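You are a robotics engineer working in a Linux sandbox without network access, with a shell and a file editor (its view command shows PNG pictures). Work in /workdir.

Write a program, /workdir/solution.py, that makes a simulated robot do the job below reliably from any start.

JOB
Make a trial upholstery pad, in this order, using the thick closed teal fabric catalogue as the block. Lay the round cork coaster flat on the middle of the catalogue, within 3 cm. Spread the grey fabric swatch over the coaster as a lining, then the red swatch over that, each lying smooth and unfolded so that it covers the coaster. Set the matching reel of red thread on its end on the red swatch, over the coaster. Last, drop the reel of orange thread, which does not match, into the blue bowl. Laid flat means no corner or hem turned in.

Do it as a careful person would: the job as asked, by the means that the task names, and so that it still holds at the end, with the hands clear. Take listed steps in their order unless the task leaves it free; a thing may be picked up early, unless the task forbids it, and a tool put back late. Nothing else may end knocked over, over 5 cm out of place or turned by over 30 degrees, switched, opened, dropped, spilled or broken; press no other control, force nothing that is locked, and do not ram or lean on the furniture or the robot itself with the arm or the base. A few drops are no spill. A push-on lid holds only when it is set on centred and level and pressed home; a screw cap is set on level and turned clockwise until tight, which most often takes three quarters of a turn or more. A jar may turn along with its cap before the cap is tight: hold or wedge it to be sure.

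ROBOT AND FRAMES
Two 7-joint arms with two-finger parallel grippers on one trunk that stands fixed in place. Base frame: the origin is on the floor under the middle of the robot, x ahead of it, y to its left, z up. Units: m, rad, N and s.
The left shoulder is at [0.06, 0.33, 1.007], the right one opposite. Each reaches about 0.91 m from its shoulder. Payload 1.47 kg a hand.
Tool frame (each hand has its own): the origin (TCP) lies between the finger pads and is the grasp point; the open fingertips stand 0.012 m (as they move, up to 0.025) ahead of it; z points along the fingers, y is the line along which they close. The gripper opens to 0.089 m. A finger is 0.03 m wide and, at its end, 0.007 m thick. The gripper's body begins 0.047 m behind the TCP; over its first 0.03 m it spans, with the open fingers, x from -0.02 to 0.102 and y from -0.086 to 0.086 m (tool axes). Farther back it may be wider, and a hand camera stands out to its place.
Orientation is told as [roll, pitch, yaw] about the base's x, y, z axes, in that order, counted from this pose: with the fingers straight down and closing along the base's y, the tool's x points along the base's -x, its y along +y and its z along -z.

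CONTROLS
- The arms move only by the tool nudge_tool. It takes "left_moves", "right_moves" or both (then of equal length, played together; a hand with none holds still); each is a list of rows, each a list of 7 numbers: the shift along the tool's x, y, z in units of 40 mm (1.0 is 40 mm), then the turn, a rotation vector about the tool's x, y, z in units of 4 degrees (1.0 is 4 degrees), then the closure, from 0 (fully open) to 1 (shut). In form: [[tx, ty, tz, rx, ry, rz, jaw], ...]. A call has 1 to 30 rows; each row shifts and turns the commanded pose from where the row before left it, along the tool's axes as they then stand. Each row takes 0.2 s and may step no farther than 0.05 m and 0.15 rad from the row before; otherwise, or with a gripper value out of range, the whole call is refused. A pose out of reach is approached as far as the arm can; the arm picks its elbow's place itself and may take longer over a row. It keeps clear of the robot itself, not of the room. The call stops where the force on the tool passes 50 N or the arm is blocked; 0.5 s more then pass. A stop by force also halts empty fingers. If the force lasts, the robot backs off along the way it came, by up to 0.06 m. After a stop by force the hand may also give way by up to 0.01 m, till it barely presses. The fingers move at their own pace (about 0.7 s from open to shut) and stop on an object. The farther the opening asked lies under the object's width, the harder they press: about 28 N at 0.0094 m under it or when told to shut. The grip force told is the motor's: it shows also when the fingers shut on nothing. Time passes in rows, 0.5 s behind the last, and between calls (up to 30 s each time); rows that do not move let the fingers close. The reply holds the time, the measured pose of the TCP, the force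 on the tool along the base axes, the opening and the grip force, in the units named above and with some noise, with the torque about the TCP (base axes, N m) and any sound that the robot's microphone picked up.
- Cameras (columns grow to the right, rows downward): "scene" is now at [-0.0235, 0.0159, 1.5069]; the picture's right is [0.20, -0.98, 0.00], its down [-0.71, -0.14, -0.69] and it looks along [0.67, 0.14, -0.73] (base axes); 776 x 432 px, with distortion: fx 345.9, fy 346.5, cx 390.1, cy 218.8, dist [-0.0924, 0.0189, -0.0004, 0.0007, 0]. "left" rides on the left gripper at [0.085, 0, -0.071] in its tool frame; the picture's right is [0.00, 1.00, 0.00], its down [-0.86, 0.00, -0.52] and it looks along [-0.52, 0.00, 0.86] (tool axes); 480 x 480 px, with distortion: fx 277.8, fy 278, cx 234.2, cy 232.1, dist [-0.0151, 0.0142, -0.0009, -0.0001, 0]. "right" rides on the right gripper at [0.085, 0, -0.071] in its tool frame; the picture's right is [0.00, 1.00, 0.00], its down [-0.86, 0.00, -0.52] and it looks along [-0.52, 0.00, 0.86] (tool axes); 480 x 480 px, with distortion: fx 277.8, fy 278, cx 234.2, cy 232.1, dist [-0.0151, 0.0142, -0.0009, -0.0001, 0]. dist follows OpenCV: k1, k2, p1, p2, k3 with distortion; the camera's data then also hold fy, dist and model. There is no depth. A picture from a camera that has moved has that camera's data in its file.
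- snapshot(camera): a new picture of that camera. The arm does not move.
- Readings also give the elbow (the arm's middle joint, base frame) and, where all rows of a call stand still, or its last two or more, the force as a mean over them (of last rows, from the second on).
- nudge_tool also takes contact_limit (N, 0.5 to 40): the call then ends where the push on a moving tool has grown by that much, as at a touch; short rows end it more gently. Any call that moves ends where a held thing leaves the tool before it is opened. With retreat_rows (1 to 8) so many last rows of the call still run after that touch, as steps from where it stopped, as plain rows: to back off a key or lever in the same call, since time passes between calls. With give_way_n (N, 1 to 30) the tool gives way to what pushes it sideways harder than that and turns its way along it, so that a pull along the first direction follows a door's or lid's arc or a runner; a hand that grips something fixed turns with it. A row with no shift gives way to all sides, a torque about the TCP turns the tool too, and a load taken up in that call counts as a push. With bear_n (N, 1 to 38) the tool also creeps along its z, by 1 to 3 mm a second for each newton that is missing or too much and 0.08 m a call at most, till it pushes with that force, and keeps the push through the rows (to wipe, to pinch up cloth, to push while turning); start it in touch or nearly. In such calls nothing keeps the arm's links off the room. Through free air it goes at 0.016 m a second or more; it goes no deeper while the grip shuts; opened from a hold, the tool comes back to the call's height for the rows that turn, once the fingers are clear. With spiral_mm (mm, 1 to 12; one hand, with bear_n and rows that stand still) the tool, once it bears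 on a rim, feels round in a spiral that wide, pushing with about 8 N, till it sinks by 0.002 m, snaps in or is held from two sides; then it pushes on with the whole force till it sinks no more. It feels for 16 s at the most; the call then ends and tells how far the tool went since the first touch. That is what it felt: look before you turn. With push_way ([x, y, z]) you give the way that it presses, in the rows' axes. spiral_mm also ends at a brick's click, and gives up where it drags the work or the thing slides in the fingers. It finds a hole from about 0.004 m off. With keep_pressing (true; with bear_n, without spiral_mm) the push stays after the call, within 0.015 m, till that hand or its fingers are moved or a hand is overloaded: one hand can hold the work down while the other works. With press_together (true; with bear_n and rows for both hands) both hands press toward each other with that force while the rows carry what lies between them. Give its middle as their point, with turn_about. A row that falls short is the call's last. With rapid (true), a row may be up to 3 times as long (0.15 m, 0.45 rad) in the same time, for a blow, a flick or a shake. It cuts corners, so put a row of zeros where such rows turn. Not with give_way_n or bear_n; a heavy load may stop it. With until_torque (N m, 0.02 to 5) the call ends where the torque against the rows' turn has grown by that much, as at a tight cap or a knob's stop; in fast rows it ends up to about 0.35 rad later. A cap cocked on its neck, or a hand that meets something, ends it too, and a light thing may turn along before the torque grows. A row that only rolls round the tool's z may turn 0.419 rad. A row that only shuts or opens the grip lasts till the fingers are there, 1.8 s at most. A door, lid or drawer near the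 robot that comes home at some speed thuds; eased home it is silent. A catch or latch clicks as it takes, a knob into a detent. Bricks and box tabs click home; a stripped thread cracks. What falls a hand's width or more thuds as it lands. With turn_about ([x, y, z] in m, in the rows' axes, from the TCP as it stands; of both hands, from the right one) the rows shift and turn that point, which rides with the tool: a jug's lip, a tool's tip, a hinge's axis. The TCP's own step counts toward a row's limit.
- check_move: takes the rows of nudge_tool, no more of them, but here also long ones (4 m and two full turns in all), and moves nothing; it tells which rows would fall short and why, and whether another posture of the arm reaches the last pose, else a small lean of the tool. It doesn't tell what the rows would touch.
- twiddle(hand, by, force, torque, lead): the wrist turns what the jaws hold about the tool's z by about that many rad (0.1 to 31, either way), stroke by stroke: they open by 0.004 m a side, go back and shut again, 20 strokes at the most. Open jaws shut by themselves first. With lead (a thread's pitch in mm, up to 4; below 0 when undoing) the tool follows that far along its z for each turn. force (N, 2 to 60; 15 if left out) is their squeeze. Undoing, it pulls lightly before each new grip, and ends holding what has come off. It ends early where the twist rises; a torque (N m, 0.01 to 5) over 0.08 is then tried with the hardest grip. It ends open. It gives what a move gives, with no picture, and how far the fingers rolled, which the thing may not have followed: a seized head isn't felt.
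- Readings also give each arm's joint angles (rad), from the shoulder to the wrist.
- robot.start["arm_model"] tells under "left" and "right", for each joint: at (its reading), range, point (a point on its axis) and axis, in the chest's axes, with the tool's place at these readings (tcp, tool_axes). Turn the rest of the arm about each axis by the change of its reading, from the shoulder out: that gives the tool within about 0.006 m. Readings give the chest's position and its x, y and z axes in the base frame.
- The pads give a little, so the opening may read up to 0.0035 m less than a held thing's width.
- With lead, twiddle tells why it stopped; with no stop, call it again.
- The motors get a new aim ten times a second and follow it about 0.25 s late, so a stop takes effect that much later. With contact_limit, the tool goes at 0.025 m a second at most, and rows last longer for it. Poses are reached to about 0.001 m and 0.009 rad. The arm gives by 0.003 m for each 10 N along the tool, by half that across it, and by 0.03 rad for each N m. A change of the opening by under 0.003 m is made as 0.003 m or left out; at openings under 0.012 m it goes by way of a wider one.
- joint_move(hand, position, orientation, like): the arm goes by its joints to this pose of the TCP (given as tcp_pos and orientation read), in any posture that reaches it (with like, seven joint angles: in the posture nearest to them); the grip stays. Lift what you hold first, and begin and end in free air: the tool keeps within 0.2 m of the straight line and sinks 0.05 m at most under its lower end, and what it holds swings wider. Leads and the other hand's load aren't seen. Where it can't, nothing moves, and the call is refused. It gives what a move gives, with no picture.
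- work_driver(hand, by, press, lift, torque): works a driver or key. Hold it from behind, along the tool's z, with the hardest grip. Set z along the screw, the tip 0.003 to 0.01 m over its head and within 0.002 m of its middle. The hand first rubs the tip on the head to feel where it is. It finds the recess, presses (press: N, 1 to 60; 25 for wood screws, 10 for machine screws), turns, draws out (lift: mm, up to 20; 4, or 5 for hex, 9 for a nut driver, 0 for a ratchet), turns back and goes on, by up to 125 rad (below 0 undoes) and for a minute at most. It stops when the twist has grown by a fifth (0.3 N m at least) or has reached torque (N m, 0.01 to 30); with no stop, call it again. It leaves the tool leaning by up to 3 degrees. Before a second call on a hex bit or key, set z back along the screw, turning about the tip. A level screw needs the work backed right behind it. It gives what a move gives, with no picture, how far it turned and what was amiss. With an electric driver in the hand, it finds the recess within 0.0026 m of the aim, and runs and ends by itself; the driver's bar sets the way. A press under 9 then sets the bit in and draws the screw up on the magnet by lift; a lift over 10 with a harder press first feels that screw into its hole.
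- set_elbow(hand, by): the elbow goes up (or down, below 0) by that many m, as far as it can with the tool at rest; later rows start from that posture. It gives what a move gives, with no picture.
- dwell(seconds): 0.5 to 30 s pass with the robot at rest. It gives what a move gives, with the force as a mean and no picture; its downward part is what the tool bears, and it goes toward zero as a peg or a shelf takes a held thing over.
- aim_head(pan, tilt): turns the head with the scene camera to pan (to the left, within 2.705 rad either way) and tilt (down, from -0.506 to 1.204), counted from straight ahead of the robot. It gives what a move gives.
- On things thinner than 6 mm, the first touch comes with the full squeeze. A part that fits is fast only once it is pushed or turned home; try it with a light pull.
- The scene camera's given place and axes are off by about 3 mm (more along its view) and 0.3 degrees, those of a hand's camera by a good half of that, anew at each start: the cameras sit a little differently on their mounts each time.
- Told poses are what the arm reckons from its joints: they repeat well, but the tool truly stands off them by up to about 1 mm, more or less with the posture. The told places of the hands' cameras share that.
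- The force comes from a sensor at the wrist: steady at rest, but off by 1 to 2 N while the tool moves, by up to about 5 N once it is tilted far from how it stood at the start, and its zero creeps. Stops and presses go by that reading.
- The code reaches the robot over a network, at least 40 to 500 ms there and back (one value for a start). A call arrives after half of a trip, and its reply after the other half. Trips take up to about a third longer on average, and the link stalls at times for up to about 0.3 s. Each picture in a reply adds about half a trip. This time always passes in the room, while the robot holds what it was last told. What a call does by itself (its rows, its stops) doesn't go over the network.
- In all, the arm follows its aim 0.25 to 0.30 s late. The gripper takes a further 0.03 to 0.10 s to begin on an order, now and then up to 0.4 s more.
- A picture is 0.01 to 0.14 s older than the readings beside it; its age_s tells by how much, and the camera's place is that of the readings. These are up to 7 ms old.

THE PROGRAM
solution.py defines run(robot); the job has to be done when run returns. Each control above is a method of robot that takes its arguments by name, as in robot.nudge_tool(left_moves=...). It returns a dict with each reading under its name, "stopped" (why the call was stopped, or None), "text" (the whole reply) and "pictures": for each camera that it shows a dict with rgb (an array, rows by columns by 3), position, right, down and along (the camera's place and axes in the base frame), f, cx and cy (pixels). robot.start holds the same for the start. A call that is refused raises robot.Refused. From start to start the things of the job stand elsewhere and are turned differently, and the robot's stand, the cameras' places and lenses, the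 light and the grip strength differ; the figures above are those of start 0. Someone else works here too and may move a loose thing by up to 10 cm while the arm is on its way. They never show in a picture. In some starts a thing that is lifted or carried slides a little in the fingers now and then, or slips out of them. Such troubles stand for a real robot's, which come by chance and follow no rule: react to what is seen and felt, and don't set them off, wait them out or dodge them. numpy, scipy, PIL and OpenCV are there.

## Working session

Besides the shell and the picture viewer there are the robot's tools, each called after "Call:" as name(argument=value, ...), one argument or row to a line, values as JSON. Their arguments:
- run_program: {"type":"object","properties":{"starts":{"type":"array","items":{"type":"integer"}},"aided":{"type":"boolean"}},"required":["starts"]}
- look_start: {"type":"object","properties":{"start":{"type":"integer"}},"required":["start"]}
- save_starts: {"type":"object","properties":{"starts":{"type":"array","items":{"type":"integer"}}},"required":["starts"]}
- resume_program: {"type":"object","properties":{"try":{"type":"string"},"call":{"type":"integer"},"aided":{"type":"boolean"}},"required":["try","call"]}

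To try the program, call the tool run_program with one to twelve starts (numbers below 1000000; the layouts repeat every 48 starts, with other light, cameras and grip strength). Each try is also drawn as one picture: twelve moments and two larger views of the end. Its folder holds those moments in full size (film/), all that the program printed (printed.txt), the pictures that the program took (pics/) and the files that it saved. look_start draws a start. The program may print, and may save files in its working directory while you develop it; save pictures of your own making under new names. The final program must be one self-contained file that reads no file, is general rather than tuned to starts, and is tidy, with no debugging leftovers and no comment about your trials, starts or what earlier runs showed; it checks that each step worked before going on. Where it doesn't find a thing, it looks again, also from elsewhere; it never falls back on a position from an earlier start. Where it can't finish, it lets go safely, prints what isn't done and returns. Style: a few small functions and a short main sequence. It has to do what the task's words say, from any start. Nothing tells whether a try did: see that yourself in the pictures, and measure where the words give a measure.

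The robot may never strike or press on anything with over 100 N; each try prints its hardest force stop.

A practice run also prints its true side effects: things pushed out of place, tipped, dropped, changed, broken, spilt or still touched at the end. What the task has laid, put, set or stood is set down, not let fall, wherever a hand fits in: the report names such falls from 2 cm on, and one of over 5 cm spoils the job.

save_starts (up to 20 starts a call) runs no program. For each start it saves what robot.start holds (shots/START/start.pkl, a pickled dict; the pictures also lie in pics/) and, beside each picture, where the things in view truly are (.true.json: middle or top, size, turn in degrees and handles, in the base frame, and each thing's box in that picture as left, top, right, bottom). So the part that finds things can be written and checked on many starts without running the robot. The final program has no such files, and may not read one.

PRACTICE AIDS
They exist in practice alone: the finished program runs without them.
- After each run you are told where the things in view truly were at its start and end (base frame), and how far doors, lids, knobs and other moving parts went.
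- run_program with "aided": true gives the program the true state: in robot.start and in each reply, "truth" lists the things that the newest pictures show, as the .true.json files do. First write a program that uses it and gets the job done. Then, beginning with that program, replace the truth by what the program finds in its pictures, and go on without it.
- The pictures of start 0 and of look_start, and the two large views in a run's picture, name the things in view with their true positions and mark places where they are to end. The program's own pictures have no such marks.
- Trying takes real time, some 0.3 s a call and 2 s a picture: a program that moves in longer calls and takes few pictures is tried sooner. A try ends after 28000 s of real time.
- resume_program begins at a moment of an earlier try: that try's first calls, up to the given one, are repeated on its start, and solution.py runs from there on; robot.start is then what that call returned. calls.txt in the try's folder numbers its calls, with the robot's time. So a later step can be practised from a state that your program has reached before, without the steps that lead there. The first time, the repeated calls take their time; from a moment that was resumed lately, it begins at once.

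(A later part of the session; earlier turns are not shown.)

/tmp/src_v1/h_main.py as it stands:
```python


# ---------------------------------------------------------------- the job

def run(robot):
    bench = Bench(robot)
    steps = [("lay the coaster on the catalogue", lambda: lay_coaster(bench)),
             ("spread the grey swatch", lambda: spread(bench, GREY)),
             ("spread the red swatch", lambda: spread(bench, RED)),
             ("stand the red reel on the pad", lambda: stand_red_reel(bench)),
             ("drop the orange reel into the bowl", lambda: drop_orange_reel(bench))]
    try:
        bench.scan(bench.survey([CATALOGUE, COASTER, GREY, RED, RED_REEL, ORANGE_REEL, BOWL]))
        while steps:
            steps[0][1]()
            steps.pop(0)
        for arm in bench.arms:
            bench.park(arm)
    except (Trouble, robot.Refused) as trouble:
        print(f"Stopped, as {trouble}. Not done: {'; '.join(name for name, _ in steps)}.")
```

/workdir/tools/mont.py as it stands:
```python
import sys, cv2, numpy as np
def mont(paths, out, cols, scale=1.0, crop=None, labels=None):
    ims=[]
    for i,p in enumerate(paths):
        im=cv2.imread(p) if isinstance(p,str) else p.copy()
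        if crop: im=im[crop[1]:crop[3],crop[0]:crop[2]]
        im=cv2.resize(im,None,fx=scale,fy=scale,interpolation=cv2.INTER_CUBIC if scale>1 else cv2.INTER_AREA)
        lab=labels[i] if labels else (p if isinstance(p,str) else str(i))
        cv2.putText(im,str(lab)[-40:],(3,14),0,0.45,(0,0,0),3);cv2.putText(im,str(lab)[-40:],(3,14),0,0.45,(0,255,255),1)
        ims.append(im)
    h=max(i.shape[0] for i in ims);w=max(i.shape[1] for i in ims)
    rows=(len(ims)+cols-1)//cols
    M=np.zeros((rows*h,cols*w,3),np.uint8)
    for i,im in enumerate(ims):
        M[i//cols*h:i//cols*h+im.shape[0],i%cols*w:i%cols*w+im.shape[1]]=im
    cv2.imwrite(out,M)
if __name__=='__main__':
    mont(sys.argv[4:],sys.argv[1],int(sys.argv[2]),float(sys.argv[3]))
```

```bash
cd /workdir && cat src/f_cloth.py src/g_reels.py src/h_main.py
```

```text
# ---------------------------------------------------------------- the swatches

PINCH_OPENING = 0.027
PINCH_OFFSET = 0.04                 # from the swatch's middle towards one hem
PINCH_LEAN = rad(35)
# The fingertips' way when draping: along the pull from the goal's middle, and above it.
DRAPE = [(-0.065, 0.15), (-0.065, 0.12), (-0.045, 0.095), (-0.0125, 0.0735), (0.014, 0.047), (0.03, 0.023), (0.037, 0.006)]
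QUARTERS = rad([0, 90, 180, 270])

# A hand at the hem that lies along way from the middle, leaning to one side of that way.
Pinch = namedtuple("Pinch", "arm side middle way")


def pinch_pose(pinch, along=PINCH_OFFSET, above=0.0):
    axes = aim(pinch.way - pinch.side * np.pi / 2, PINCH_LEAN)
    return tips_at(pinch.middle + along * heading(pinch.way) + above * UP, axes, 0.0)


def find_hem(view, thing, near, way):
    """Where a swatch's middle would be, told only by the hem that lies along way from it."""
    half = thing.patches[0]._replace(outline=lambda x, y: np.where(x > 0.015, SQUARE(x, y), np.inf))
    return view.find(thing._replace(patches=[half], least_score=0.4), near, 0.05, way)


def lies_open(view, thing, swatch):
    """Whether a swatch has cloth at all four corners, as a flat one has."""
    x, y = grid(0.1, 0.002)
    colour, _ = view.plan(view.layer(thing.patches[0].colour), swatch.at + 0.002 * UP, 0.1, 0.002)
    along = [x * np.cos(way) + y * np.sin(way) for way in swatch.turn + QUARTERS]
    inside = np.max(along, axis=0) < SWATCH / 2
    return min(colour[inside & (along[k] + along[k - 1] > SWATCH - 0.03)].mean() for k in range(4)) > 0.3


def choose_pinches(bench, arms, hems, goal):
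    """How to take a swatch by one of its hems, and how to lay it square with the catalogue."""
    def taking(pinch):
        spot = pinch.middle + PINCH_OFFSET * heading(pinch.way)
        on_an_edge = abs(bench.outside(CATALOGUE, spot)) < 0.025 or abs(bench.outside(COASTER, spot)) < 0.022
        poses = [pinch_pose(pinch), pinch_pose(pinch, 0.0, 0.15)]
        return bench.merit(pinch.arm, poses, PINCH_OPENING, [CATALOGUE] if spot[2] > TABLE else []) - on_an_edge

    def laying(pinch):
        poses = [pinch_pose(pinch, *DRAPE[i]) for i in (1, -1)]
        return bench.merit(pinch.arm, poses, PINCH_OPENING, [CATALOGUE])

    plans = []
    for arm, side, hem in product(arms, (1, -1), hems):
        take = Pinch(arm, side, hem.at, hem.turn)
        lay = max((Pinch(arm, side, goal, way) for way in bench.seen[CATALOGUE.name].turn + QUARTERS), key=laying)
        plans.append((taking(take) + laying(lay) + 0.3 * hem.score, take, lay))
    return max(plans, key=lambda plan: plan[0])[1:]


def reach_for_hem(pinch):
    arm, clear = pinch.arm, TABLE + BOOK_H + 0.018 - pinch.middle[2]
    arm.move((*pinch_pose(pinch, above=clear + 0.05), PINCH_OPENING), pinch_pose(pinch, above=clear))
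    if not arm.touch_down(clear + 0.012):
        raise Setback("the swatch was not reached")


def pinch_up(pinch):
    """Pinch a pleat and lift until the swatch hangs free."""
    pinch.arm.bear_down(8.0, *[(pinch.arm.pos, pinch.arm.axes, 0.0)] * 4)
    pinch.arm.move(pinch_pose(pinch, -0.01, 0.15), step=0.02)


def drape(pinch):
    """Land the free hem first and draw the swatch out over the pinch's middle."""
    pinch.arm.move(pinch_pose(pinch, *DRAPE[0]), step=0.02)
    pinch.arm.move(*[pinch_pose(pinch, *point) for point in DRAPE[1:]], step=0.01)


def drape_over_coaster(bench, thing, pinch):
    """Drape, and peel the swatch off again as long as it lies askew. Returns whether it lies well."""
    arm = pinch.arm
    arm.move(pinch_pose(pinch, *DRAPE[0]), step=0.02)
    correction = bench.glance(CATALOGUE, arm)
    goal = bench.ground(pinch.middle + correction)
    for tolerance in 0.006, 0.007, 0.009, 0.012:
        pinch = pinch._replace(middle=pinch.middle + correction)
        drape(pinch)
        lying = find_hem(arm.view(unseen=0.5), thing, goal, pinch.way + np.pi)
        if lying and gap(lying.at, goal) < tolerance:
            return True
        arm.move(*[pinch_pose(pinch, *point) for point in DRAPE[::-1]], step=0.015)
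        if not lying:
            break
        correction = goal - lying.at
    return False


def release_and_pat(arm):
    """Let the pleat go and press it flat."""
    place = arm.pos
    arm.move(*[(place, arm.axes, opening) for opening in (0.013, 0.02, 0.03, 0.04)])
    arm.shift(0.03 * UP, step=0.02)
    arm.grip(0)
    arm.move((place + 0.009 * UP, arm.axes))
    arm.touch_down(0.03, force=4.0)
    arm.move((arm.pos + 0.02 * UP, arm.axes), (arm.pos + 0.1 * UP, arm.axes, OPEN))


def four_hems(swatch):
    return [swatch._replace(turn=swatch.turn + quarter) for quarter in QUARTERS]


def spread(bench, thing):
    """Lay a swatch flat over the coaster. One that will not open out there goes back to its old place first."""
    bench.where(thing)
    arm = choose_pinches(bench, bench.arms, four_hems(bench.seen[thing.name]), bench.where(COASTER))[0].arm
    goal = bench.pad(arm)
    swatch = bench.locate(thing._replace(least_score=0.3), arm)
    hems, flat = four_hems(swatch), lies_open(bench.latest_view, thing, swatch)
    if not flat:
        hems = [find_hem(bench.latest_view, thing, hem.at, hem.turn) or hem._replace(score=0.0) for hem in hems]
    elif bench.outside(thing, goal) < -COASTER_R - 0.002:
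        return True
    take, lay = choose_pinches(bench, [arm], hems, goal)
    reach_for_hem(take)
    if flat and bench.glance(thing, arm).any():
        raise Setback(f"the {thing.name} has been moved")
    pinch_up(take)
    if not drape_over_coaster(bench, thing, lay):
        lay = take._replace(middle=bench.first_seen[thing.name].at)
        drape(lay)
    release_and_pat(arm)
    bench.expect(thing, lay.middle)
    return False


# ---------------------------------------------------------------- the reels

REEL_OPENING = 0.048
REEL_GRIP = 0.036                   # height of the grasp point over a reel's foot


def best_axes(bench, arm, reel, point, leans, azimuths=AZIMUTHS):
    """The most convenient way to have the hand at a point, and its merit; earlier leans are preferred."""
    def merit(rank, axes):
        beyond = (outline_of_hand(REEL_OPENING) @ axes.T @ heading(bench.ahead)).max()
        poses = [(point, axes), (point + 0.08 * UP, axes)]
        return bench.merit(arm, poses, REEL_OPENING, [reel]) - 0.004 * rank - 0.3 * max(beyond - 0.05, 0)

    options = [(rank, aim(azimuth, lean)) for rank, lean in enumerate(leans) for azimuth in azimuths]
    best = max(options, key=lambda option: merit(*option))
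    return best[1], merit(*best)


def choose_reel_grip(bench, reel, goal):
    """The arm and the hand's axes that suit both taking a standing reel and bringing it to the goal."""
    plans = []
    for arm, (rank, lean) in product(bench.arms, enumerate(rad([40, 30, 15]))):
        take, easy = best_axes(bench, arm, reel, bench.where(reel) + REEL_GRIP * UP, [lean])
        easy += best_axes(bench, arm, reel, goal + REEL_GRIP * UP, [lean])[1]
        plans.append((easy - 0.01 * rank, arm, take))
    return max(plans, key=lambda plan: plan[0])[1:]


def grasp(arm, point, axes):
    arm.move((point + 0.04 * UP, axes, REEL_OPENING))
    if not arm.move((point, axes), step=0.005, contact_limit=3):
        arm.move((point, axes, 0.032))
        arm.grip(0)
    if not arm.holds(2 * REEL_R):
        raise Setback("the reel was missed")


def take_toppled_reel(bench, arm, reel, lying):
    """Grip a lying reel from so far aslant that a quarter turn of the hand will stand it up."""
    centre = lying.at + REEL_R * UP
    axes, _ = best_axes(bench, arm, reel, centre + 0.017 * UP, rad([50, -30]), [lying.turn, lying.turn + np.pi])
    upper_end = -np.sign(axes[2, 0]) * heading(bearing(axes[:, 0]))
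    arm.move((arm.pos + 0.03 * UP, arm.axes), (centre + 0.12 * UP, axes))
    grasp(arm, centre + 0.017 * UP + 0.012 * upper_end, axes)
    return axes.T @ (centre - REEL_H / 2 * upper_end - arm.pos), axes.T @ upper_end


def take_reel(bench, arm, reel, end, axes):
    """Grip a reel, aiming by its upper end. Returns its foot and its axis in the tool's frame, or None."""
    foot = bench.footing(bench.where(reel))
    bench.bring(arm, foot)
    hover = foot + (REEL_GRIP + 0.06) * UP - 0.04 * axes[:, 2]
    arm.move((at_height(hover, 0.95) - 0.03 * axes[:, 2], axes, REEL_OPENING), (hover, axes))
    view = arm.view()
    standing = view.find(end, foot, 0.035)
    if standing:
        bench.seen[reel.name] = standing
        grasp(arm, standing.at + REEL_GRIP * UP, axes)
        return axes.T @ (standing.at - arm.pos), axes.T @ UP
    del bench.seen[reel.name]
    lying = bench.note(view, reel.toppled, foot, 0.1)
    return lying and take_toppled_reel(bench, arm, reel, lying)


def carry_reel(bench, arm, reel, goal, foot, axis):
    """Bring the reel upright to just above the goal, no higher than the things on the way demand."""
    axes, _ = best_axes(bench, arm, reel, goal + REEL_GRIP * UP, [np.arctan2(axis[0], -axis[2])])
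    end = goal - axes @ foot
    for height in max(end[2], arm.pos[2]) + np.arange(0.018, 0.15, 0.02):
        way = [(at_height(arm.pos, height), arm.axes), (at_height(end, height), axes)]
        outline = np.vstack([outline_of_hand(2 * REEL_R), foot])
        points = [pos + outline @ turned.T for _, (pos, turned, _) in arm.rows(way, 0.04) if pos[2] > height - 1e-6]
        if bench.clearance(np.vstack(points), [reel]) > 0.015:
            break
    arm.move(*way, (end + 0.018 * UP, axes), step=0.015)


def stand_reel(bench, reel):
    """Stand the red reel on the pad."""
    arm, axes = choose_reel_grip(bench, reel, bench.footing(bench.where(COASTER)))
    goal = bench.footing(bench.pad(arm))
    standing = bench.latest_view.find(RED_END, goal, 0.02)
    if standing:
        bench.seen[reel.name] = standing
        return True
    hold = take_reel(bench, arm, reel, RED_END, axes)
    if hold:
        carry_reel(bench, arm, reel, goal, *hold)
        arm.shift(bench.glance(CATALOGUE, arm), step=0.015)
        arm.touch_down(0.035)
        bench.expect(reel, arm.pos + arm.axes @ hold[0])
        arm.let_go()
    return False


def in_bowl(view, bowl):
    """Whether something of the warm colours of the orange reel shows through the bowl's mouth."""
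    warm, _ = view.plan(view.layer("warm"), bowl + BOWL_H * UP, 0.06, 0.002)
    return warm[np.hypot(*grid(0.06, 0.002)) < BOWL_R - 0.012].sum() * 0.002 ** 2 > REEL_R ** 2


def drop_reel(bench, reel):
    """Lower the orange reel into the bowl's mouth and let it go."""
    arm, axes = choose_reel_grip(bench, reel, bench.where(BOWL) + BOWL_H * UP)
    bowl = bench.locate(BOWL, arm).at
    if in_bowl(bench.latest_view, bowl):
        return True
    hold = take_reel(bench, arm, reel, ORANGE_END, axes)
    if hold:
        carry_reel(bench, arm, reel, bowl + BOWL_H * UP, *hold)
        arm.shift(bench.glance(BOWL, arm), step=0.015)
        arm.touch_down(arm.pos[2] - (TABLE + BOWL_H - 0.028 + 0.035 * arm.axes[2, 0]))
        bench.expect(reel, arm.pos)
        arm.let_go()
    return False


# ---------------------------------------------------------------- the job

# Each step looks first and returns True if it sees its work done; else it does one round of work.
STEPS = [("lay the coaster on the catalogue", lay_coaster, COASTER),
         ("spread the grey swatch", spread, GREY),
         ("spread the red swatch", spread, RED),
         ("stand the red reel on the pad", stand_reel, RED_REEL),
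         ("drop the orange reel into the bowl", drop_reel, ORANGE_REEL)]


def persist(bench, step, thing):
    for _ in range(12):
        try:
            if step(bench, thing):
                return
        except (Setback, bench.robot.Refused):
            bench.free_hands(thing)
    raise Trouble(f"the {thing.name} does not come to its place")


def run(robot):
    bench, to_do = Bench(robot), list(STEPS)
    try:
        bench.scan(bench.survey([CATALOGUE, COASTER, GREY, RED, RED_REEL, ORANGE_REEL, BOWL]))
        while to_do:
            persist(bench, *to_do[0][1:])
            del to_do[0]
    except (Trouble, Setback, robot.Refused) as trouble:
        print(f"Stopped: {trouble}. Not done: {'; '.join(name for name, *_ in to_do)}.")
    for arm in bench.arms:
        with suppress(Setback, robot.Refused):
            bench.park(arm)
```

```bash
cd /workdir && cat dev/harness.py dev/inject.py build.sh tools/verdict.sh tools/ed.py tools/lib.py tools/views.py; cat dev/x4.py; ls runs | tail -30
```

```text
# ======== development harness (not part of the final program)
import json as _json, pickle as _pickle, time as _time, traceback as _tb
np.set_printoptions(precision=3, suppress=True, linewidth=200)
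_run = run
_LOG = open('log.txt', 'w')
_state = {'truth': [], 't': 0, 'n': 0, 'views': []}
def _log(*a):
    print(f"[{_state['n']:3d} {_state['t']:6.1f}]", *a, file=_LOG); _LOG.flush()
_NAMES = {'catalogue': 'fabric catalogue', 'coaster': 'coaster', 'grey swatch': 'fabric swatch', 'red swatch': 'fabric swatch', 'bowl': 'slop bowl',
          'red reel': 'thread spool', 'orange reel': 'thread spool', "reel's hole": 'thread spool'}
class _Spy:
    def __init__(s, robot): s._r = robot; s.start = robot.start; s.Refused = robot.Refused
    def __getattr__(s, name):
        def call(**kw):
            _state['n'] += 1
            try: r = getattr(s._r, name)(**kw)
            except s.Refused as e:
                _log('REFUSED', name, str(e)[:300]); raise
            _state['t'] = r.get('t', _state['t'])
            if name == 'snapshot':
                _state['truth'] = r.get('truth', [])
                p = dict(r['pictures'][kw['camera']]); p['rgb'] = cv2.imencode('.png', p['rgb'])[1]
                _state['views'].append((_state['n'], kw['camera'], p, _state['truth'], r.get(kw['camera'] + '_width')))
            extra = [l for l in r['text'].split('\n') if not l.startswith(('t:', 'left_', 'right_', 'chest', 'head pan', 'taken', 'left joints', 'right joints')) and 'changed by as much' not in l]
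            side = kw.get('hand') or ('left' if 'left_moves' in kw else 'right' if 'right_moves' in kw else None)
            if side:
                opt = {k: v for k, v in kw.items() if k in ('contact_limit', 'bear_n')}
                _log(' ', name[:5], side[0], np.array(r[side + '_tcp_pos']), 'w', r[side + '_width'], 'F', np.round(r[side + '_contact_force'], 1), 'q', np.round(r[side + '_joint angles'], 1), 'el', round(r[side + '_elbow'][2], 2), opt or '', ('!! ' + ' | '.join(extra)[:260]) if extra else '')
            return r
        return call
_find = View.find
def _spy_find(self, thing, near, reach, facing=0.0):
    f = _find(self, thing._replace(least_score=0), near, reach, facing)
    ts = [t for t in _state['truth'] if t['name'] == _NAMES.get(thing.name) and 'centre' in t]
    note = ''
    if ts:
        t = min(ts, key=lambda t: gap(t['centre'], f.at))
        note = f"err {np.round((f.at - t['centre'])[:2] * 1000)} " + ' '.join(f'{k}={t[k]}' for k in ('centre', 'tilt', 'lies_open', 'top_z') if k in t)
    _log('SEE', thing.name, f'{f.score:.2f}', 'ok' if f.score >= thing.least_score else 'NO', f.at, f'{np.degrees(f.turn):.0f}', note)
    return f if f.score >= thing.least_score else None
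View.find = _spy_find
def _trace(name):
    fn = globals()[name]
    def wrapped(*a, **k):
        _log('>>', name, a[2].name if name == 'persist' else ''); _state['phase'] = name
        if name == 'persist': _state['step'] = a[2].name
        try: out = fn(*a, **k)
        except (Setback, Trouble) as e:
            _log('<< RAISED', name, repr(e)); raise
        if isinstance(out, (bool, np.bool_)): _log('<<', name, out)
        return out
    globals()[name] = wrapped
for _n in ('reach_for_hem push_coaster drag_coaster scoop_coaster set_coaster_down pinch_up drape drape_over_coaster release_and_pat lies_open take_reel carry_reel persist' + ' ' + globals().get('_EXTRA', '')).split():
    if _n in globals(): _trace(_n)
def _verdict(robot):
    robot.aim_head(pan=robot.start['head pan, tilt'][0], tilt=0.85); robot.snapshot(camera='scene')
    T = _state['truth']; P = lambda t: np.array(t.get('centre', t.get('top')))
    last = lambda name: [t for v in _state['views'] for t in v[3] if t['name'] == name][-1]
    book, co, bowl = P(last('fabric catalogue')), P(last('coaster')), P(last('slop bowl'))
    out = f'coaster {gap(book, co) * 1000:.0f}'; ok = gap(book, co) < 0.025
    sw = sorted((t for t in T if t['name'] == 'fabric swatch' and gap(P(t), co) < 0.07), key=lambda t: P(t)[2]); ok &= len(sw) == 2
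    for t in sw:
        c = np.array(t['own_corners'])[:, :2]; e = np.roll(c, -1, 0) - c; d = co[:2] - c
        m = (abs(e[:, 0] * d[:, 1] - e[:, 1] * d[:, 0]) / norm(e, axis=1)).min() - 0.05
        out += f" | margin {m * 1000:.0f} open {t['lies_open']} top {t['top_z']}"; ok &= m > 0 and t['lies_open'] > 0.97
    sp = [t for t in T if t['name'] == 'thread spool'] + [t for v in _state['views'][-2:-1] for t in v[3] if t['name'] == 'thread spool']
    r = min(sp, key=lambda t: gap(P(t), co)); o = min(sp, key=lambda t: gap(P(t), bowl))
    out += f" | reel {gap(P(r), co) * 1000:.0f} tilt {r['tilt']} | bowl {gap(P(o), bowl) * 1000:.0f}"; ok &= gap(P(r), co) < 0.025 and r['tilt'] < 5 and gap(P(o), bowl) < 0.05
    text = open('log.txt').read()
    _log('VERDICT', 'GOOD' if ok else 'BAD', out, '| setbacks', text.count('RAISED'), 'slips', text.count('): the held thing left the tool; the commanded pose is now the measured one\')'), 'drapes', text.count('>> drape '), 'pinches', text.count('>> pinch_up'))
def run(robot):
    try: globals().get('_experiment', _run)(_Spy(robot))
    except Exception:
        _log(_tb.format_exc()); print(_tb.format_exc()[-600:])
    try: _verdict(_Spy(robot))
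    except Exception: _log(_tb.format_exc())
    _pickle.dump(_state['views'], open('views.pkl', 'wb'))

# dev only: let things slip at chosen moments, to practise the recoveries
import os as _os
_PLAN = {}
def _experiment(robot):
    seed = int(abs(robot.start['left_tcp_pos'][0]) * 1e4 + abs(robot.start['right_tcp_pos'][1]) * 1e6) + _SEED
    rng = np.random.default_rng(seed)
    left = dict(_SLIPS)
    nudge = robot.nudge_tool
    class R:
        start = robot.start; Refused = robot.Refused
        def __getattr__(s, n): return getattr(robot, n)
        def nudge_tool(s, **kw):
            key = 'left_moves' if 'left_moves' in kw else 'right_moves'; side = key[:-6]; rows = kw[key]
            ph = (_state.get('step'), _state.get('phase'))
            if ph in left and len(kw) == 1 and len(rows) > 4 and all(r[6] > 0.999 for r in rows):
                if left[ph] > 0: left[ph] -= 1
                else:
                    del left[ph]
                    k = int(rng.integers(2, len(rows) - 1)) if len(rows) < 29 else int(rng.integers(2, 27))
                    w = {'coaster': 0.03, 'grey swatch': 0.014, 'red swatch': 0.014}.get(ph[0], 0.034)
                    rows = [list(r) for r in rows[:k + 2]]
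                    for r in rows[-2:]: r[6] = 1 - w / OPEN
                    if ph[0].endswith('reel') and _TIP:
                        rows = rows[:-2] + [[0, 0, 0, *(np.array([0, 1.8, 0])), 1.0]] * 7 + rows[-2:]
                    nudge(**{key: rows[:30]})
                    r = dict(nudge(**{key: [[0] * 6 + [1 - w / OPEN]] * 2 + [[0] * 6 + [1.0]]}))
                    r['stopped'] = r['text'] = 'the held thing left the tool'
                    _log('!!!! injected slip', ph, k)
                    return r
            return nudge(**kw)
    _run(R())
#!/bin/bash
# build.sh dev [extra.py] | final
cd /workdir
if [ "$1" = dev ]; then cat src/*.py $2 dev/harness.py > solution.py; else cat src/*.py > solution.py; fi
python3 -c "import ast;ast.parse(open('solution.py').read())"
#!/bin/bash
for p in "$@"; do for d in /workdir/runs/$p*; do echo "$(basename $d) $(grep VERDICT $d/log.txt)"; grep 'RAISED\|injected\|REFUSED\|Traceback\|drape_over_coaster False\|lies_open False\|drag_' $d/log.txt | cut -c1-130 | sed 's/^/      /'; done; done
def sub(path, old, new, count=1):
    s=open(path).read(); assert old in s, (path, old); open(path,'w').write(s.replace(old,new,count))
def between(path, a, b=None):
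    s=open(path).read(); i=s.index(a); return s[i:s.index(b,i) if b else None]
A,ARM,SEE,B,C,F,G,M=['/workdir/src/'+n+'.py' for n in 'a_base b_arm c_see d_bench e_coaster f_cloth g_reels h_main'.split()]
H='/workdir/dev/harness.py'
import sys,glob,re; sys.path.insert(0,'/workdir/tools')
from views import *
import types
S=types.ModuleType('S'); exec(''.join(open(f).read() for f in sorted(glob.glob('/workdir/src/*.py'))),S.__dict__)
np.set_printoptions(precision=3,suppress=True,linewidth=200)
def log(run): return open(f'/workdir/runs/{run}/log.txt').read().split('\n')
def runs(*pats): return [d.split('/')[-1] for p in pats for d in sorted(glob.glob(f'/workdir/runs/{p}*'))]
def width_at(L,n):
    w=0.0888
    for l in L:
        m=re.match(r'\[\s*(\d+) .* w ([\d.]+) F',l)
        if m and int(m[1])<n: w=float(m[2])
    return w
def phase_at(L,n):
    ph=''
    for l in L:
        m=re.match(r'\[\s*(\d+) .*>> (\w+)',l)
        if m and int(m[1])<n: ph=m[2]
    return ph
def truth(V,n,name):
    for v in sorted(V,key=lambda v:abs(v[0]-n)):
        ts=[t for t in v[3] if t['name']==name and 'centre' in t]
        if ts: return ts
import pickle, cv2, numpy as np, sys
sys.path.insert(0,'/workdir/tools')
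from mont import mont
def views(run):
    out=[]
    for n,cam,p,tr,w in pickle.load(open(f'/workdir/runs/{run}/views.pkl','rb')):
        p=dict(p); p['rgb']=cv2.imdecode(p['rgb'],1); out.append((n,cam,p,tr,w))
    return out
if __name__=='__main__':
    run=sys.argv[1]; cols=int(sys.argv[2]); scale=float(sys.argv[3]); want=[int(x) for x in sys.argv[4:]]
    V=[v for v in views(run) if (v[0] in want if want else v[1]!='scene')]
    mont([v[2]['rgb'][:,:,::-1] for v in V],'/workdir/view/t.jpg',cols,scale,labels=[f'{v[0]} {v[1]}' for v in V])

def _experiment(robot):
    """drag the coaster by pressing on its top"""
    bench = Bench(robot); arm = bench.left; bench.parked.add(bench.right)
    bench.seen['catalogue'] = Sighting(np.array([0.536, 0.103, 0.75]), rad(91), 1)
    bench.expect(COASTER, np.array([0.6, 0.274, 0.75]))
    for opening, force, lean, vec, step in [(0.03, 3, 0, [0, 0.1, 0], 0.008), (0.03, 6, 0, [-0.06, 0.05, 0], 0.008), (0.03, 3, 20, [0.06, -0.05, 0], 0.008), (0.0, 2, 20, [-0.06, 0.05, 0], 0.008), (0.04, 4, 20, [0.06, -0.05, 0], 0.015)]:
        c = bench.locate(COASTER, arm).at; vec = np.array(vec)
        pos, axes = tips_at(c + COASTER_H * UP, aim(arm.outward(c), rad(lean)), opening)
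        arm.move((pos + 0.06 * UP, axes, opening), (pos + 0.012 * UP, axes))
        arm.touch_down(0.025)
        p0 = arm.pos
        rows = [r for r, _ in arm.rows([(arm.pos, axes)] * 4 + [(arm.pos + vec, axes)], step)]
        r = robot.nudge_tool(left_moves=rows, bear_n=force, push_way=(-axes[2]).tolist()); arm.read(r); arm.pos = arm.true_pos
        moved = arm.pos - p0
        arm.shift(0.08 * UP); bench.expect(COASTER, c + vec)
        c2 = bench.locate(COASTER, arm).at
        print(opening, force, lean, 'hand', moved, 'coaster', c2 - c, r['left_contact_force'], r['stopped'])
014_start28
014_start33
014_start35
014_start44
014_start5
015_start0
015_start5
016_start5
017_start14
017_start15
017_start18
017_start2
017_start31
017_start39
017_start44
017_start47
018_start14
019_start14
020_start14
020_start20
020_start3
020_start7
021_start20
022_start20
023_start1
023_start31
023_start4
023_start6
023_start8
023_start9
```

```bash
cd /workdir && python3 tools/views.py 023_start31 4 0.7 105 108 112 116 129 139 143 153 && grep -n "" runs/023_start31/log.txt | sed -n 1,400p | grep -v "^.*nudge" | cut -c1-200 | head -150
```

```text
1:[  1    4.0]   joint l [0.265 0.65  1.08 ] w 0.0888 F [ 0.6 -0.2  0. ] q [-1.  -0.5 -0.   2.2 -0.   1.2  0. ] el 1.29  
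2:[  2    7.9]   joint r [ 0.108 -0.707  1.08 ] w 0.0888 F [-0.1  0.3  0.2] q [-1.4 -0.5 -0.   2.2 -0.   1.2  0. ] el 1.29  
3:[  4    9.3] SEE catalogue 0.89 ok [0.579 0.043 0.75 ] -74 err [-1.  2.] centre=[0.58, 0.041, 0.764] tilt=0
4:[  4    9.3] SEE coaster 0.60 ok [0.609 0.253 0.75 ] -13 err [-2.  4.] centre=[0.611, 0.249, 0.753] tilt=0
5:[  4    9.3] SEE grey swatch 0.86 ok [0.794 0.092 0.75 ] 1 err [-2.  3.] centre=[0.796, 0.089, 0.751] lies_open=1.0 top_z=0.752
6:[  4    9.3] SEE red swatch 0.73 ok [ 0.792 -0.067  0.75 ] -3 err [-4.  4.] centre=[0.796, -0.071, 0.751] lies_open=1.0 top_z=0.752
7:[  4    9.3] SEE red reel 0.46 ok [ 0.485 -0.273  0.75 ] -13 err [2. 2.] centre=[0.483, -0.275, 0.771] tilt=0
8:[  4    9.3] SEE orange reel 0.78 ok [ 0.592 -0.29   0.75 ] -13 err [1. 2.] centre=[0.591, -0.292, 0.771] tilt=0
9:[  4    9.3] SEE bowl 0.83 ok [ 0.523 -0.466  0.75 ] -13 err [-4.  7.] centre=[0.527, -0.473, 0.793] tilt=0
10:[  4    9.3] >> persist coaster
11:[  5   14.9]   joint l [0.393 0.146 1.08 ] w 0.0888 F [ 0.  -0.2 -0.1] q [ 0.5 -0.5  0.   2.2  0.   1.2 -0. ] el 1.29  
13:[  7   16.7] SEE catalogue 0.84 ok [0.578 0.04  0.75 ] -74 err [-2. -1.] centre=[0.58, 0.041, 0.764] tilt=0
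15:[  9   20.0] SEE table corner 0.96 ok [0.44  0.516 0.75 ] 0 
17:[ 11   22.9] SEE table corner 0.93 ok [0.441 0.518 0.75 ] -1 
19:[ 13   26.7] SEE coaster 0.96 ok [0.609 0.247 0.75 ] -13 err [-2. -2.] centre=[0.611, 0.249, 0.753] tilt=0
20:[ 13   26.7] >> drag_coaster 
26:[ 19   42.8] SEE catalogue 0.80 ok [0.578 0.04  0.75 ] -74 err [-2. -1.] centre=[0.58, 0.041, 0.764] tilt=0
28:[ 21   45.8] SEE coaster 0.96 ok [0.599 0.28  0.75 ] -13 err [-3. -1.] centre=[0.602, 0.281, 0.753] tilt=0
29:[ 21   45.8] >> push_coaster 
37:[ 29   66.2] SEE catalogue 0.84 ok [0.578 0.04  0.75 ] -74 err [-2. -1.] centre=[0.58, 0.041, 0.764] tilt=0
39:[ 31   70.7] SEE coaster 0.95 ok [0.519 0.493 0.75 ] -13 err [-1. -4.] centre=[0.52, 0.497, 0.753] tilt=0
40:[ 31   70.7] >> scoop_coaster 
41:[ 32   73.7]   joint l [0.506 0.574 0.886] w 0.0601 F [-0.9 -0.3 -0.7] q [-1.   0.6  0.2  1.6  0.6  1.6 -0.8] el 1.21  
47:[ 37   87.2] << scoop_coaster True
50:[ 40   95.5] SEE catalogue 0.52 ok [0.579 0.035 0.75 ] -74 err [-1. -6.] centre=[0.58, 0.041, 0.764] tilt=0
52:[ 41   97.3] >> set_coaster_down 
59:[ 48  112.6]   joint l [0.392 0.145 1.081] w 0.0888 F [-0.4 -0.3 -0.2] q [ 0.5 -0.5  0.   2.2  0.   1.2 -0. ] el 1.29  
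61:[ 50  114.6] SEE catalogue 0.84 ok [0.578 0.04  0.75 ] -74 err [-2. -1.] centre=[0.58, 0.041, 0.764] tilt=0
63:[ 52  116.7] SEE coaster 0.94 ok [0.575 0.041 0.778] -13 err [-2. -1.] centre=[0.577, 0.042, 0.781] tilt=0
64:[ 52  116.7] >> persist grey swatch
66:[ 54  118.8] SEE catalogue 0.84 ok [0.578 0.04  0.75 ] -74 err [-2. -1.] centre=[0.58, 0.041, 0.764] tilt=0
68:[ 56  121.8] SEE grey swatch 0.94 ok [0.794 0.088 0.75 ] 1 err [-2. -1.] centre=[0.796, 0.089, 0.751] lies_open=1.0 top_z=0.752
69:[ 56  121.8] >> lies_open 
70:[ 56  121.8] << lies_open True
71:[ 56  121.8] >> reach_for_hem 
74:[ 59  129.2] SEE grey swatch 0.56 ok [0.794 0.089 0.75 ] 1 err [-2.  0.] centre=[0.796, 0.089, 0.751] lies_open=1.0 top_z=0.752
75:[ 59  129.2] >> pinch_up 
78:[ 61  134.8] << RAISED pinch_up Setback('stopped in row 3 (left hand): the held thing left the tool; the commanded pose is now the measured one')
82:[ 65  141.5] SEE catalogue 0.84 ok [0.578 0.04  0.75 ] -74 err [-2. -1.] centre=[0.58, 0.041, 0.764] tilt=0
84:[ 67  144.5] SEE grey swatch 0.94 ok [0.796 0.076 0.75 ] 3 err [-3.  0.] centre=[0.799, 0.076, 0.751] lies_open=1.0 top_z=0.752
85:[ 67  144.5] >> lies_open 
86:[ 67  144.5] << lies_open True
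87:[ 67  144.5] >> reach_for_hem 
90:[ 70  151.7] SEE grey swatch 0.56 ok [0.798 0.076 0.75 ] 2 err [-1.  0.] centre=[0.799, 0.076, 0.751] lies_open=1.0 top_z=0.752
91:[ 70  151.7] >> pinch_up 
94:[ 72  162.7] >> drape_over_coaster 
96:[ 74  166.6] SEE catalogue 0.57 ok [0.577 0.042 0.75 ] -74 err [-3.  1.] centre=[0.58, 0.041, 0.764] tilt=0
97:[ 74  166.6] >> drape 
100:[ 77  173.6] SEE grey swatch 0.67 ok [0.582 0.049 0.778] 193 err [-2.  4.] centre=[0.584, 0.045, 0.788] lies_open=0.88 top_z=0.804
102:[ 78  179.5] >> drape 
105:[ 81  185.7] SEE grey swatch 0.69 ok [0.576 0.038 0.778] 197 err [-0.  4.] centre=[0.576, 0.034, 0.787] lies_open=0.88 top_z=0.803
106:[ 81  185.7] << drape_over_coaster True
107:[ 81  185.7] >> release_and_pat 
115:[ 89  199.9] SEE catalogue 0.72 ok [0.577 0.04  0.75 ] -74 err [-3. -1.] centre=[0.58, 0.041, 0.764] tilt=0
117:[ 91  202.1] SEE grey swatch 0.87 ok [0.568 0.031 0.778] 14 err [-2.  0.] centre=[0.57, 0.031, 0.784] lies_open=1.0 top_z=0.792
118:[ 91  202.1] >> lies_open 
119:[ 91  202.1] << lies_open True
120:[ 91  202.1] >> persist red swatch
122:[ 93  208.2]   joint l [0.265 0.65  1.08 ] w 0.0888 F [-0.2 -0.1 -0.2] q [-1.  -0.5 -0.   2.2 -0.   1.2  0. ] el 1.29  
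123:[ 94  211.6]   joint r [ 0.369 -0.108  1.08 ] w 0.0888 F [ 0.1  0.1 -0.3] q [ 0.6 -0.5  0.   2.2  0.   1.2 -0. ] el 1.29  
125:[ 96  213.3] SEE catalogue 0.78 ok [0.581 0.044 0.75 ] -74 err [1. 3.] centre=[0.58, 0.041, 0.764] tilt=0
127:[ 98  216.4] SEE red swatch 0.81 ok [ 0.798 -0.07   0.75 ] -3 err [2. 1.] centre=[0.796, -0.071, 0.751] lies_open=1.0 top_z=0.752
128:[ 98  216.4] >> lies_open 
129:[ 98  216.4] << lies_open True
130:[ 98  216.4] >> reach_for_hem 
133:[101  223.7] SEE red swatch 0.53 ok [ 0.799 -0.072  0.75 ] -3 err [ 3. -1.] centre=[0.796, -0.071, 0.751] lies_open=1.0 top_z=0.752
134:[101  223.7] >> pinch_up 
137:[103  234.7] >> drape_over_coaster 
139:[105  238.6] SEE catalogue 0.50 ok [0.581 0.044 0.75 ] -74 err [1. 3.] centre=[0.58, 0.041, 0.764] tilt=0
140:[105  238.6] >> drape 
143:[108  245.7] SEE red swatch 0.49 ok [0.556 0.018 0.778] 65 err [-14. -13.] centre=[0.57, 0.031, 0.783] lies_open=1.0 top_z=0.791
145:[109  250.8] >> drape 
148:[112  257.3] SEE red swatch 0.51 ok [0.575 0.054 0.778] 62 err [ 6. 23.] centre=[0.569, 0.031, 0.783] lies_open=1.0 top_z=0.789
150:[113  262.3] >> drape 
153:[116  268.5] SEE red swatch 0.50 ok [0.573 0.048 0.778] 59 err [ 4. 17.] centre=[0.569, 0.031, 0.783] lies_open=1.0 top_z=0.789
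154:[116  268.5] << drape_over_coaster True
155:[116  268.5] >> release_and_pat 
163:[124  286.4]   joint r [ 0.109 -0.707  1.08 ] w 0.0888 F [0.5 0.2 0. ] q [-1.4 -0.5 -0.   2.2 -0.   1.2  0. ] el 1.29  
164:[125  289.4]   joint l [0.394 0.146 1.08 ] w 0.0888 F [-0.3 -0.1  0.2] q [ 0.5 -0.5  0.   2.2  0.   1.2 -0. ] el 1.29  
166:[127  291.1] SEE catalogue 0.54 ok [0.578 0.042 0.75 ] -75 err [-2.  1.] centre=[0.58, 0.041, 0.764] tilt=0
168:[129  293.2] SEE red swatch 0.73 ok [0.597 0.07  0.778] 18 err [-3.  0.] centre=[0.6, 0.07, 0.786] lies_open=0.99 top_z=0.793
169:[129  293.2] >> lies_open 
170:[129  293.2] << lies_open True
171:[129  293.2] >> reach_for_hem 
174:[132  299.4] SEE red swatch 0.50 ok [0.593 0.07  0.778] 18 err [-7.  0.] centre=[0.6, 0.07, 0.786] lies_open=0.98 top_z=0.793
175:[132  299.4] >> pinch_up 
178:[134  310.4] >> drape_over_coaster 
180:[136  314.6] SEE catalogue 0.57 ok [0.578 0.04  0.75 ] -74 err [-2. -1.] centre=[0.58, 0.041, 0.764] tilt=0
181:[136  314.6] >> drape 
184:[139  321.6] SEE red swatch 0.70 ok [0.577 0.034 0.778] 95 err [ 0. -0.] centre=[0.577, 0.034, 0.783] lies_open=1.0 top_z=0.788
186:[140  326.7] >> drape 
189:[143  332.9] SEE red swatch 0.71 ok [0.576 0.04  0.778] 96 err [-1.  6.] centre=[0.577, 0.034, 0.783] lies_open=1.0 top_z=0.788
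190:[143  332.9] << drape_over_coaster True
191:[143  332.9] >> release_and_pat 
199:[151  347.7] SEE catalogue 0.78 ok [0.578 0.04  0.75 ] -75 err [-2. -1.] centre=[0.58, 0.041, 0.764] tilt=0
201:[153  349.9] SEE red swatch 0.76 ok [0.575 0.049 0.778] 9 err [-1. -2.] centre=[0.576, 0.051, 0.787] lies_open=0.98 top_z=0.796
202:[153  349.9] >> lies_open 
203:[153  349.9] << lies_open True
204:[153  349.9] >> persist red reel
206:[155  352.1] SEE catalogue 0.77 ok [0.578 0.04  0.75 ] -75 err [-2. -1.] centre=[0.58, 0.041, 0.764] tilt=0
207:[155  352.1] SEE red reel 0.22 NO [0.568 0.022 0.786] 0 err [ 85. 297.] centre=[0.483, -0.275, 0.771] tilt=0
208:[155  352.1] >> take_reel 
210:[157  356.4] SEE red reel 0.75 ok [ 0.481 -0.275  0.75 ] 0 err [-2.  0.] centre=[0.483, -0.275, 0.771] tilt=0
215:[161  364.8] >> carry_reel 
217:[162  369.3] << RAISED carry_reel Setback('stopped in row 18 (left hand): the held thing left the tool; the commanded pose is now the measured one')
221:[166  378.2]   joint l [0.392 0.145 1.08 ] w 0.0888 F [-0.6 -0.2  0.1] q [ 0.5 -0.5  0.   2.2  0.   1.2 -0. ] el 1.29  
223:[168  379.9] SEE catalogue 0.77 ok [0.578 0.04  0.75 ] -75 err [-2. -1.] centre=[0.58, 0.041, 0.764] tilt=0
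224:[168  379.9] SEE red reel 0.23 NO [0.569 0.021 0.786] 0 err [ 55. 119.] centre=[0.514, -0.098, 0.764] tilt=90
225:[168  379.9] >> take_reel 
227:[170  383.1] SEE red reel 0.03 NO [ 0.529 -0.091  0.778] 0 err [15.  7.] centre=[0.514, -0.098, 0.764] tilt=90
228:[170  383.1] SEE red reel 0.53 NO [ 0.514 -0.093  0.778] -34 err [0. 5.] centre=[0.514, -0.098, 0.764] tilt=90
230:[172  389.3]   joint l [0.265 0.65  1.08 ] w 0.0475 F [ 0.  -0.6  0.3] q [-1.  -0.5 -0.   2.2 -0.   1.2  0. ] el 1.29  
231:[174  390.7] SEE red reel 0.09 NO [ 0.526 -0.103  0.75 ] -13 err [12. -5.] centre=[0.514, -0.098, 0.764] tilt=90
232:[174  390.7] SEE red reel 0.71 ok [ 0.52  -0.099  0.75 ] -33 err [ 6. -1.] centre=[0.514, -0.098, 0.764] tilt=90
233:[175  395.9]   joint l [0.392 0.144 1.08 ] w 0.0475 F [-0.4 -0.3  0.1] q [ 0.5 -0.5  0.   2.2  0.   1.2 -0. ] el 1.29  
235:[177  397.6] SEE catalogue 0.76 ok [0.578 0.04  0.75 ] -75 err [-2. -1.] centre=[0.58, 0.041, 0.764] tilt=0
236:[177  397.6] SEE red reel 0.22 NO [0.568 0.021 0.786] 0 err [ 54. 119.] centre=[0.514, -0.098, 0.764] tilt=90
237:[177  397.6] >> take_reel 
239:[179  401.4] SEE red reel 0.05 NO [ 0.519 -0.108  0.75 ] 0 err [  5. -10.] centre=[0.514, -0.098, 0.764] tilt=90
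240:[179  401.4] SEE red reel 0.83 ok [ 0.514 -0.097  0.75 ] -37 err [-0.  1.] centre=[0.514, -0.098, 0.764] tilt=90
244:[182  409.4] << RAISED take_reel Setback('the reel was missed')
248:[186  415.7] SEE catalogue 0.78 ok [0.578 0.04  0.75 ] -75 err [-2. -1.] centre=[0.58, 0.041, 0.764] tilt=0
249:[186  415.7] SEE red reel 0.22 NO [0.569 0.021 0.786] 0 err [ 55. 119.] centre=[0.514, -0.098, 0.764] tilt=90
250:[186  415.7] >> take_reel 
252:[188  424.2]   joint l [0.336 0.068 1.08 ] w 0.0888 F [-0.3 -0.4  0.1] q [ 0.7 -0.5  0.   2.2  0.   1.2 -0. ] el 1.29  
254:[190  427.3] SEE red reel 0.07 NO [ 0.517 -0.107  0.75 ] 0 err [ 3. -9.] centre=[0.514, -0.098, 0.764] tilt=90
255:[190  427.3] SEE red reel 0.83 ok [ 0.512 -0.097  0.75 ] -35 err [-2.  1.] centre=[0.514, -0.098, 0.764] tilt=90
259:[193  434.2] << RAISED take_reel Setback('the reel was missed')
263:[197  445.6]   joint l [0.392 0.145 1.08 ] w 0.0888 F [-0.2 -0.2  0.1] q [ 0.5 -0.5  0.   2.2  0.   1.2 -0. ] el 1.29  
265:[199  448.2] SEE catalogue 0.78 ok [0.578 0.04  0.75 ] -75 err [-2. -1.] centre=[0.58, 0.041, 0.764] tilt=0
266:[199  448.2] SEE red reel 0.23 NO [0.569 0.021 0.786] 0 err [ 55. 119.] centre=[0.514, -0.098, 0.764] tilt=90
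267:[199  448.2] >> take_reel 
269:[201  452.6] SEE red reel 0.07 NO [ 0.517 -0.107  0.75 ] 0 err [ 3. -9.] centre=[0.514, -0.098, 0.764] tilt=90
270:[201  452.6] SEE red reel 0.83 ok [ 0.513 -0.096  0.75 ] -37 err [-1.  2.] centre=[0.514, -0.098, 0.764] tilt=90
274:[204  459.7] << RAISED take_reel Setback('the reel was missed')
278:[208  466.9] SEE catalogue 0.77 ok [0.578 0.04  0.75 ] -75 err [-2. -1.] centre=[0.58, 0.041, 0.764] tilt=0
279:[208  466.9] SEE red reel 0.22 NO [0.568 0.021 0.786] 0 err [ 54. 119.] centre=[0.514, -0.098, 0.764] tilt=90
280:[208  466.9] >> take_reel 
282:[210  475.0]   joint l [0.337 0.07  1.08 ] w 0.0888 F [-0.6 -0.2 -0.2] q [ 0.7 -0.5  0.   2.2  0.   1.2 -0. ] el 1.29  
284:[212  478.5] SEE red reel 0.07 NO [ 0.516 -0.106  0.75 ] 0 err [ 2. -8.] centre=[0.514, -0.098, 0.764] tilt=90
285:[212  478.5] SEE red reel 0.82 ok [ 0.512 -0.096  0.75 ] -33 err [-2.  2.] centre=[0.514, -0.098, 0.764] tilt=90
289:[215  486.0] << RAISED take_reel Setback('the reel was missed')
293:[219  497.6]   joint l [0.391 0.145 1.08 ] w 0.0888 F [ 0.1 -0.6  0.2] q [ 0.5 -0.5  0.   2.2  0.   1.2 -0. ] el 1.29  
295:[221  499.3] SEE catalogue 0.77 ok [0.578 0.04  0.75 ] -75 err [-2. -1.] centre=[0.58, 0.041, 0.764] tilt=0
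296:[221  499.3] SEE red reel 0.19 NO [0.568 0.022 0.786] 0 err [ 54. 120.] centre=[0.514, -0.098, 0.764] tilt=90
297:[221  499.3] >> take_reel 
299:[223  503.7] SEE red reel 0.07 NO [ 0.516 -0.108  0.75 ] 0 err [  2. -10.] centre=[0.514, -0.098, 0.764] tilt=90
300:[223  503.7] SEE red reel 0.82 ok [ 0.513 -0.096  0.75 ] -37 err [-1.  2.] centre=[0.514, -0.098, 0.764] tilt=90
304:[226  510.8] << RAISED take_reel Setback('the reel was missed')
308:[230  518.0] SEE catalogue 0.78 ok [0.578 0.04  0.75 ] -75 err [-2. -1.] centre=[0.58, 0.041, 0.764] tilt=0
```

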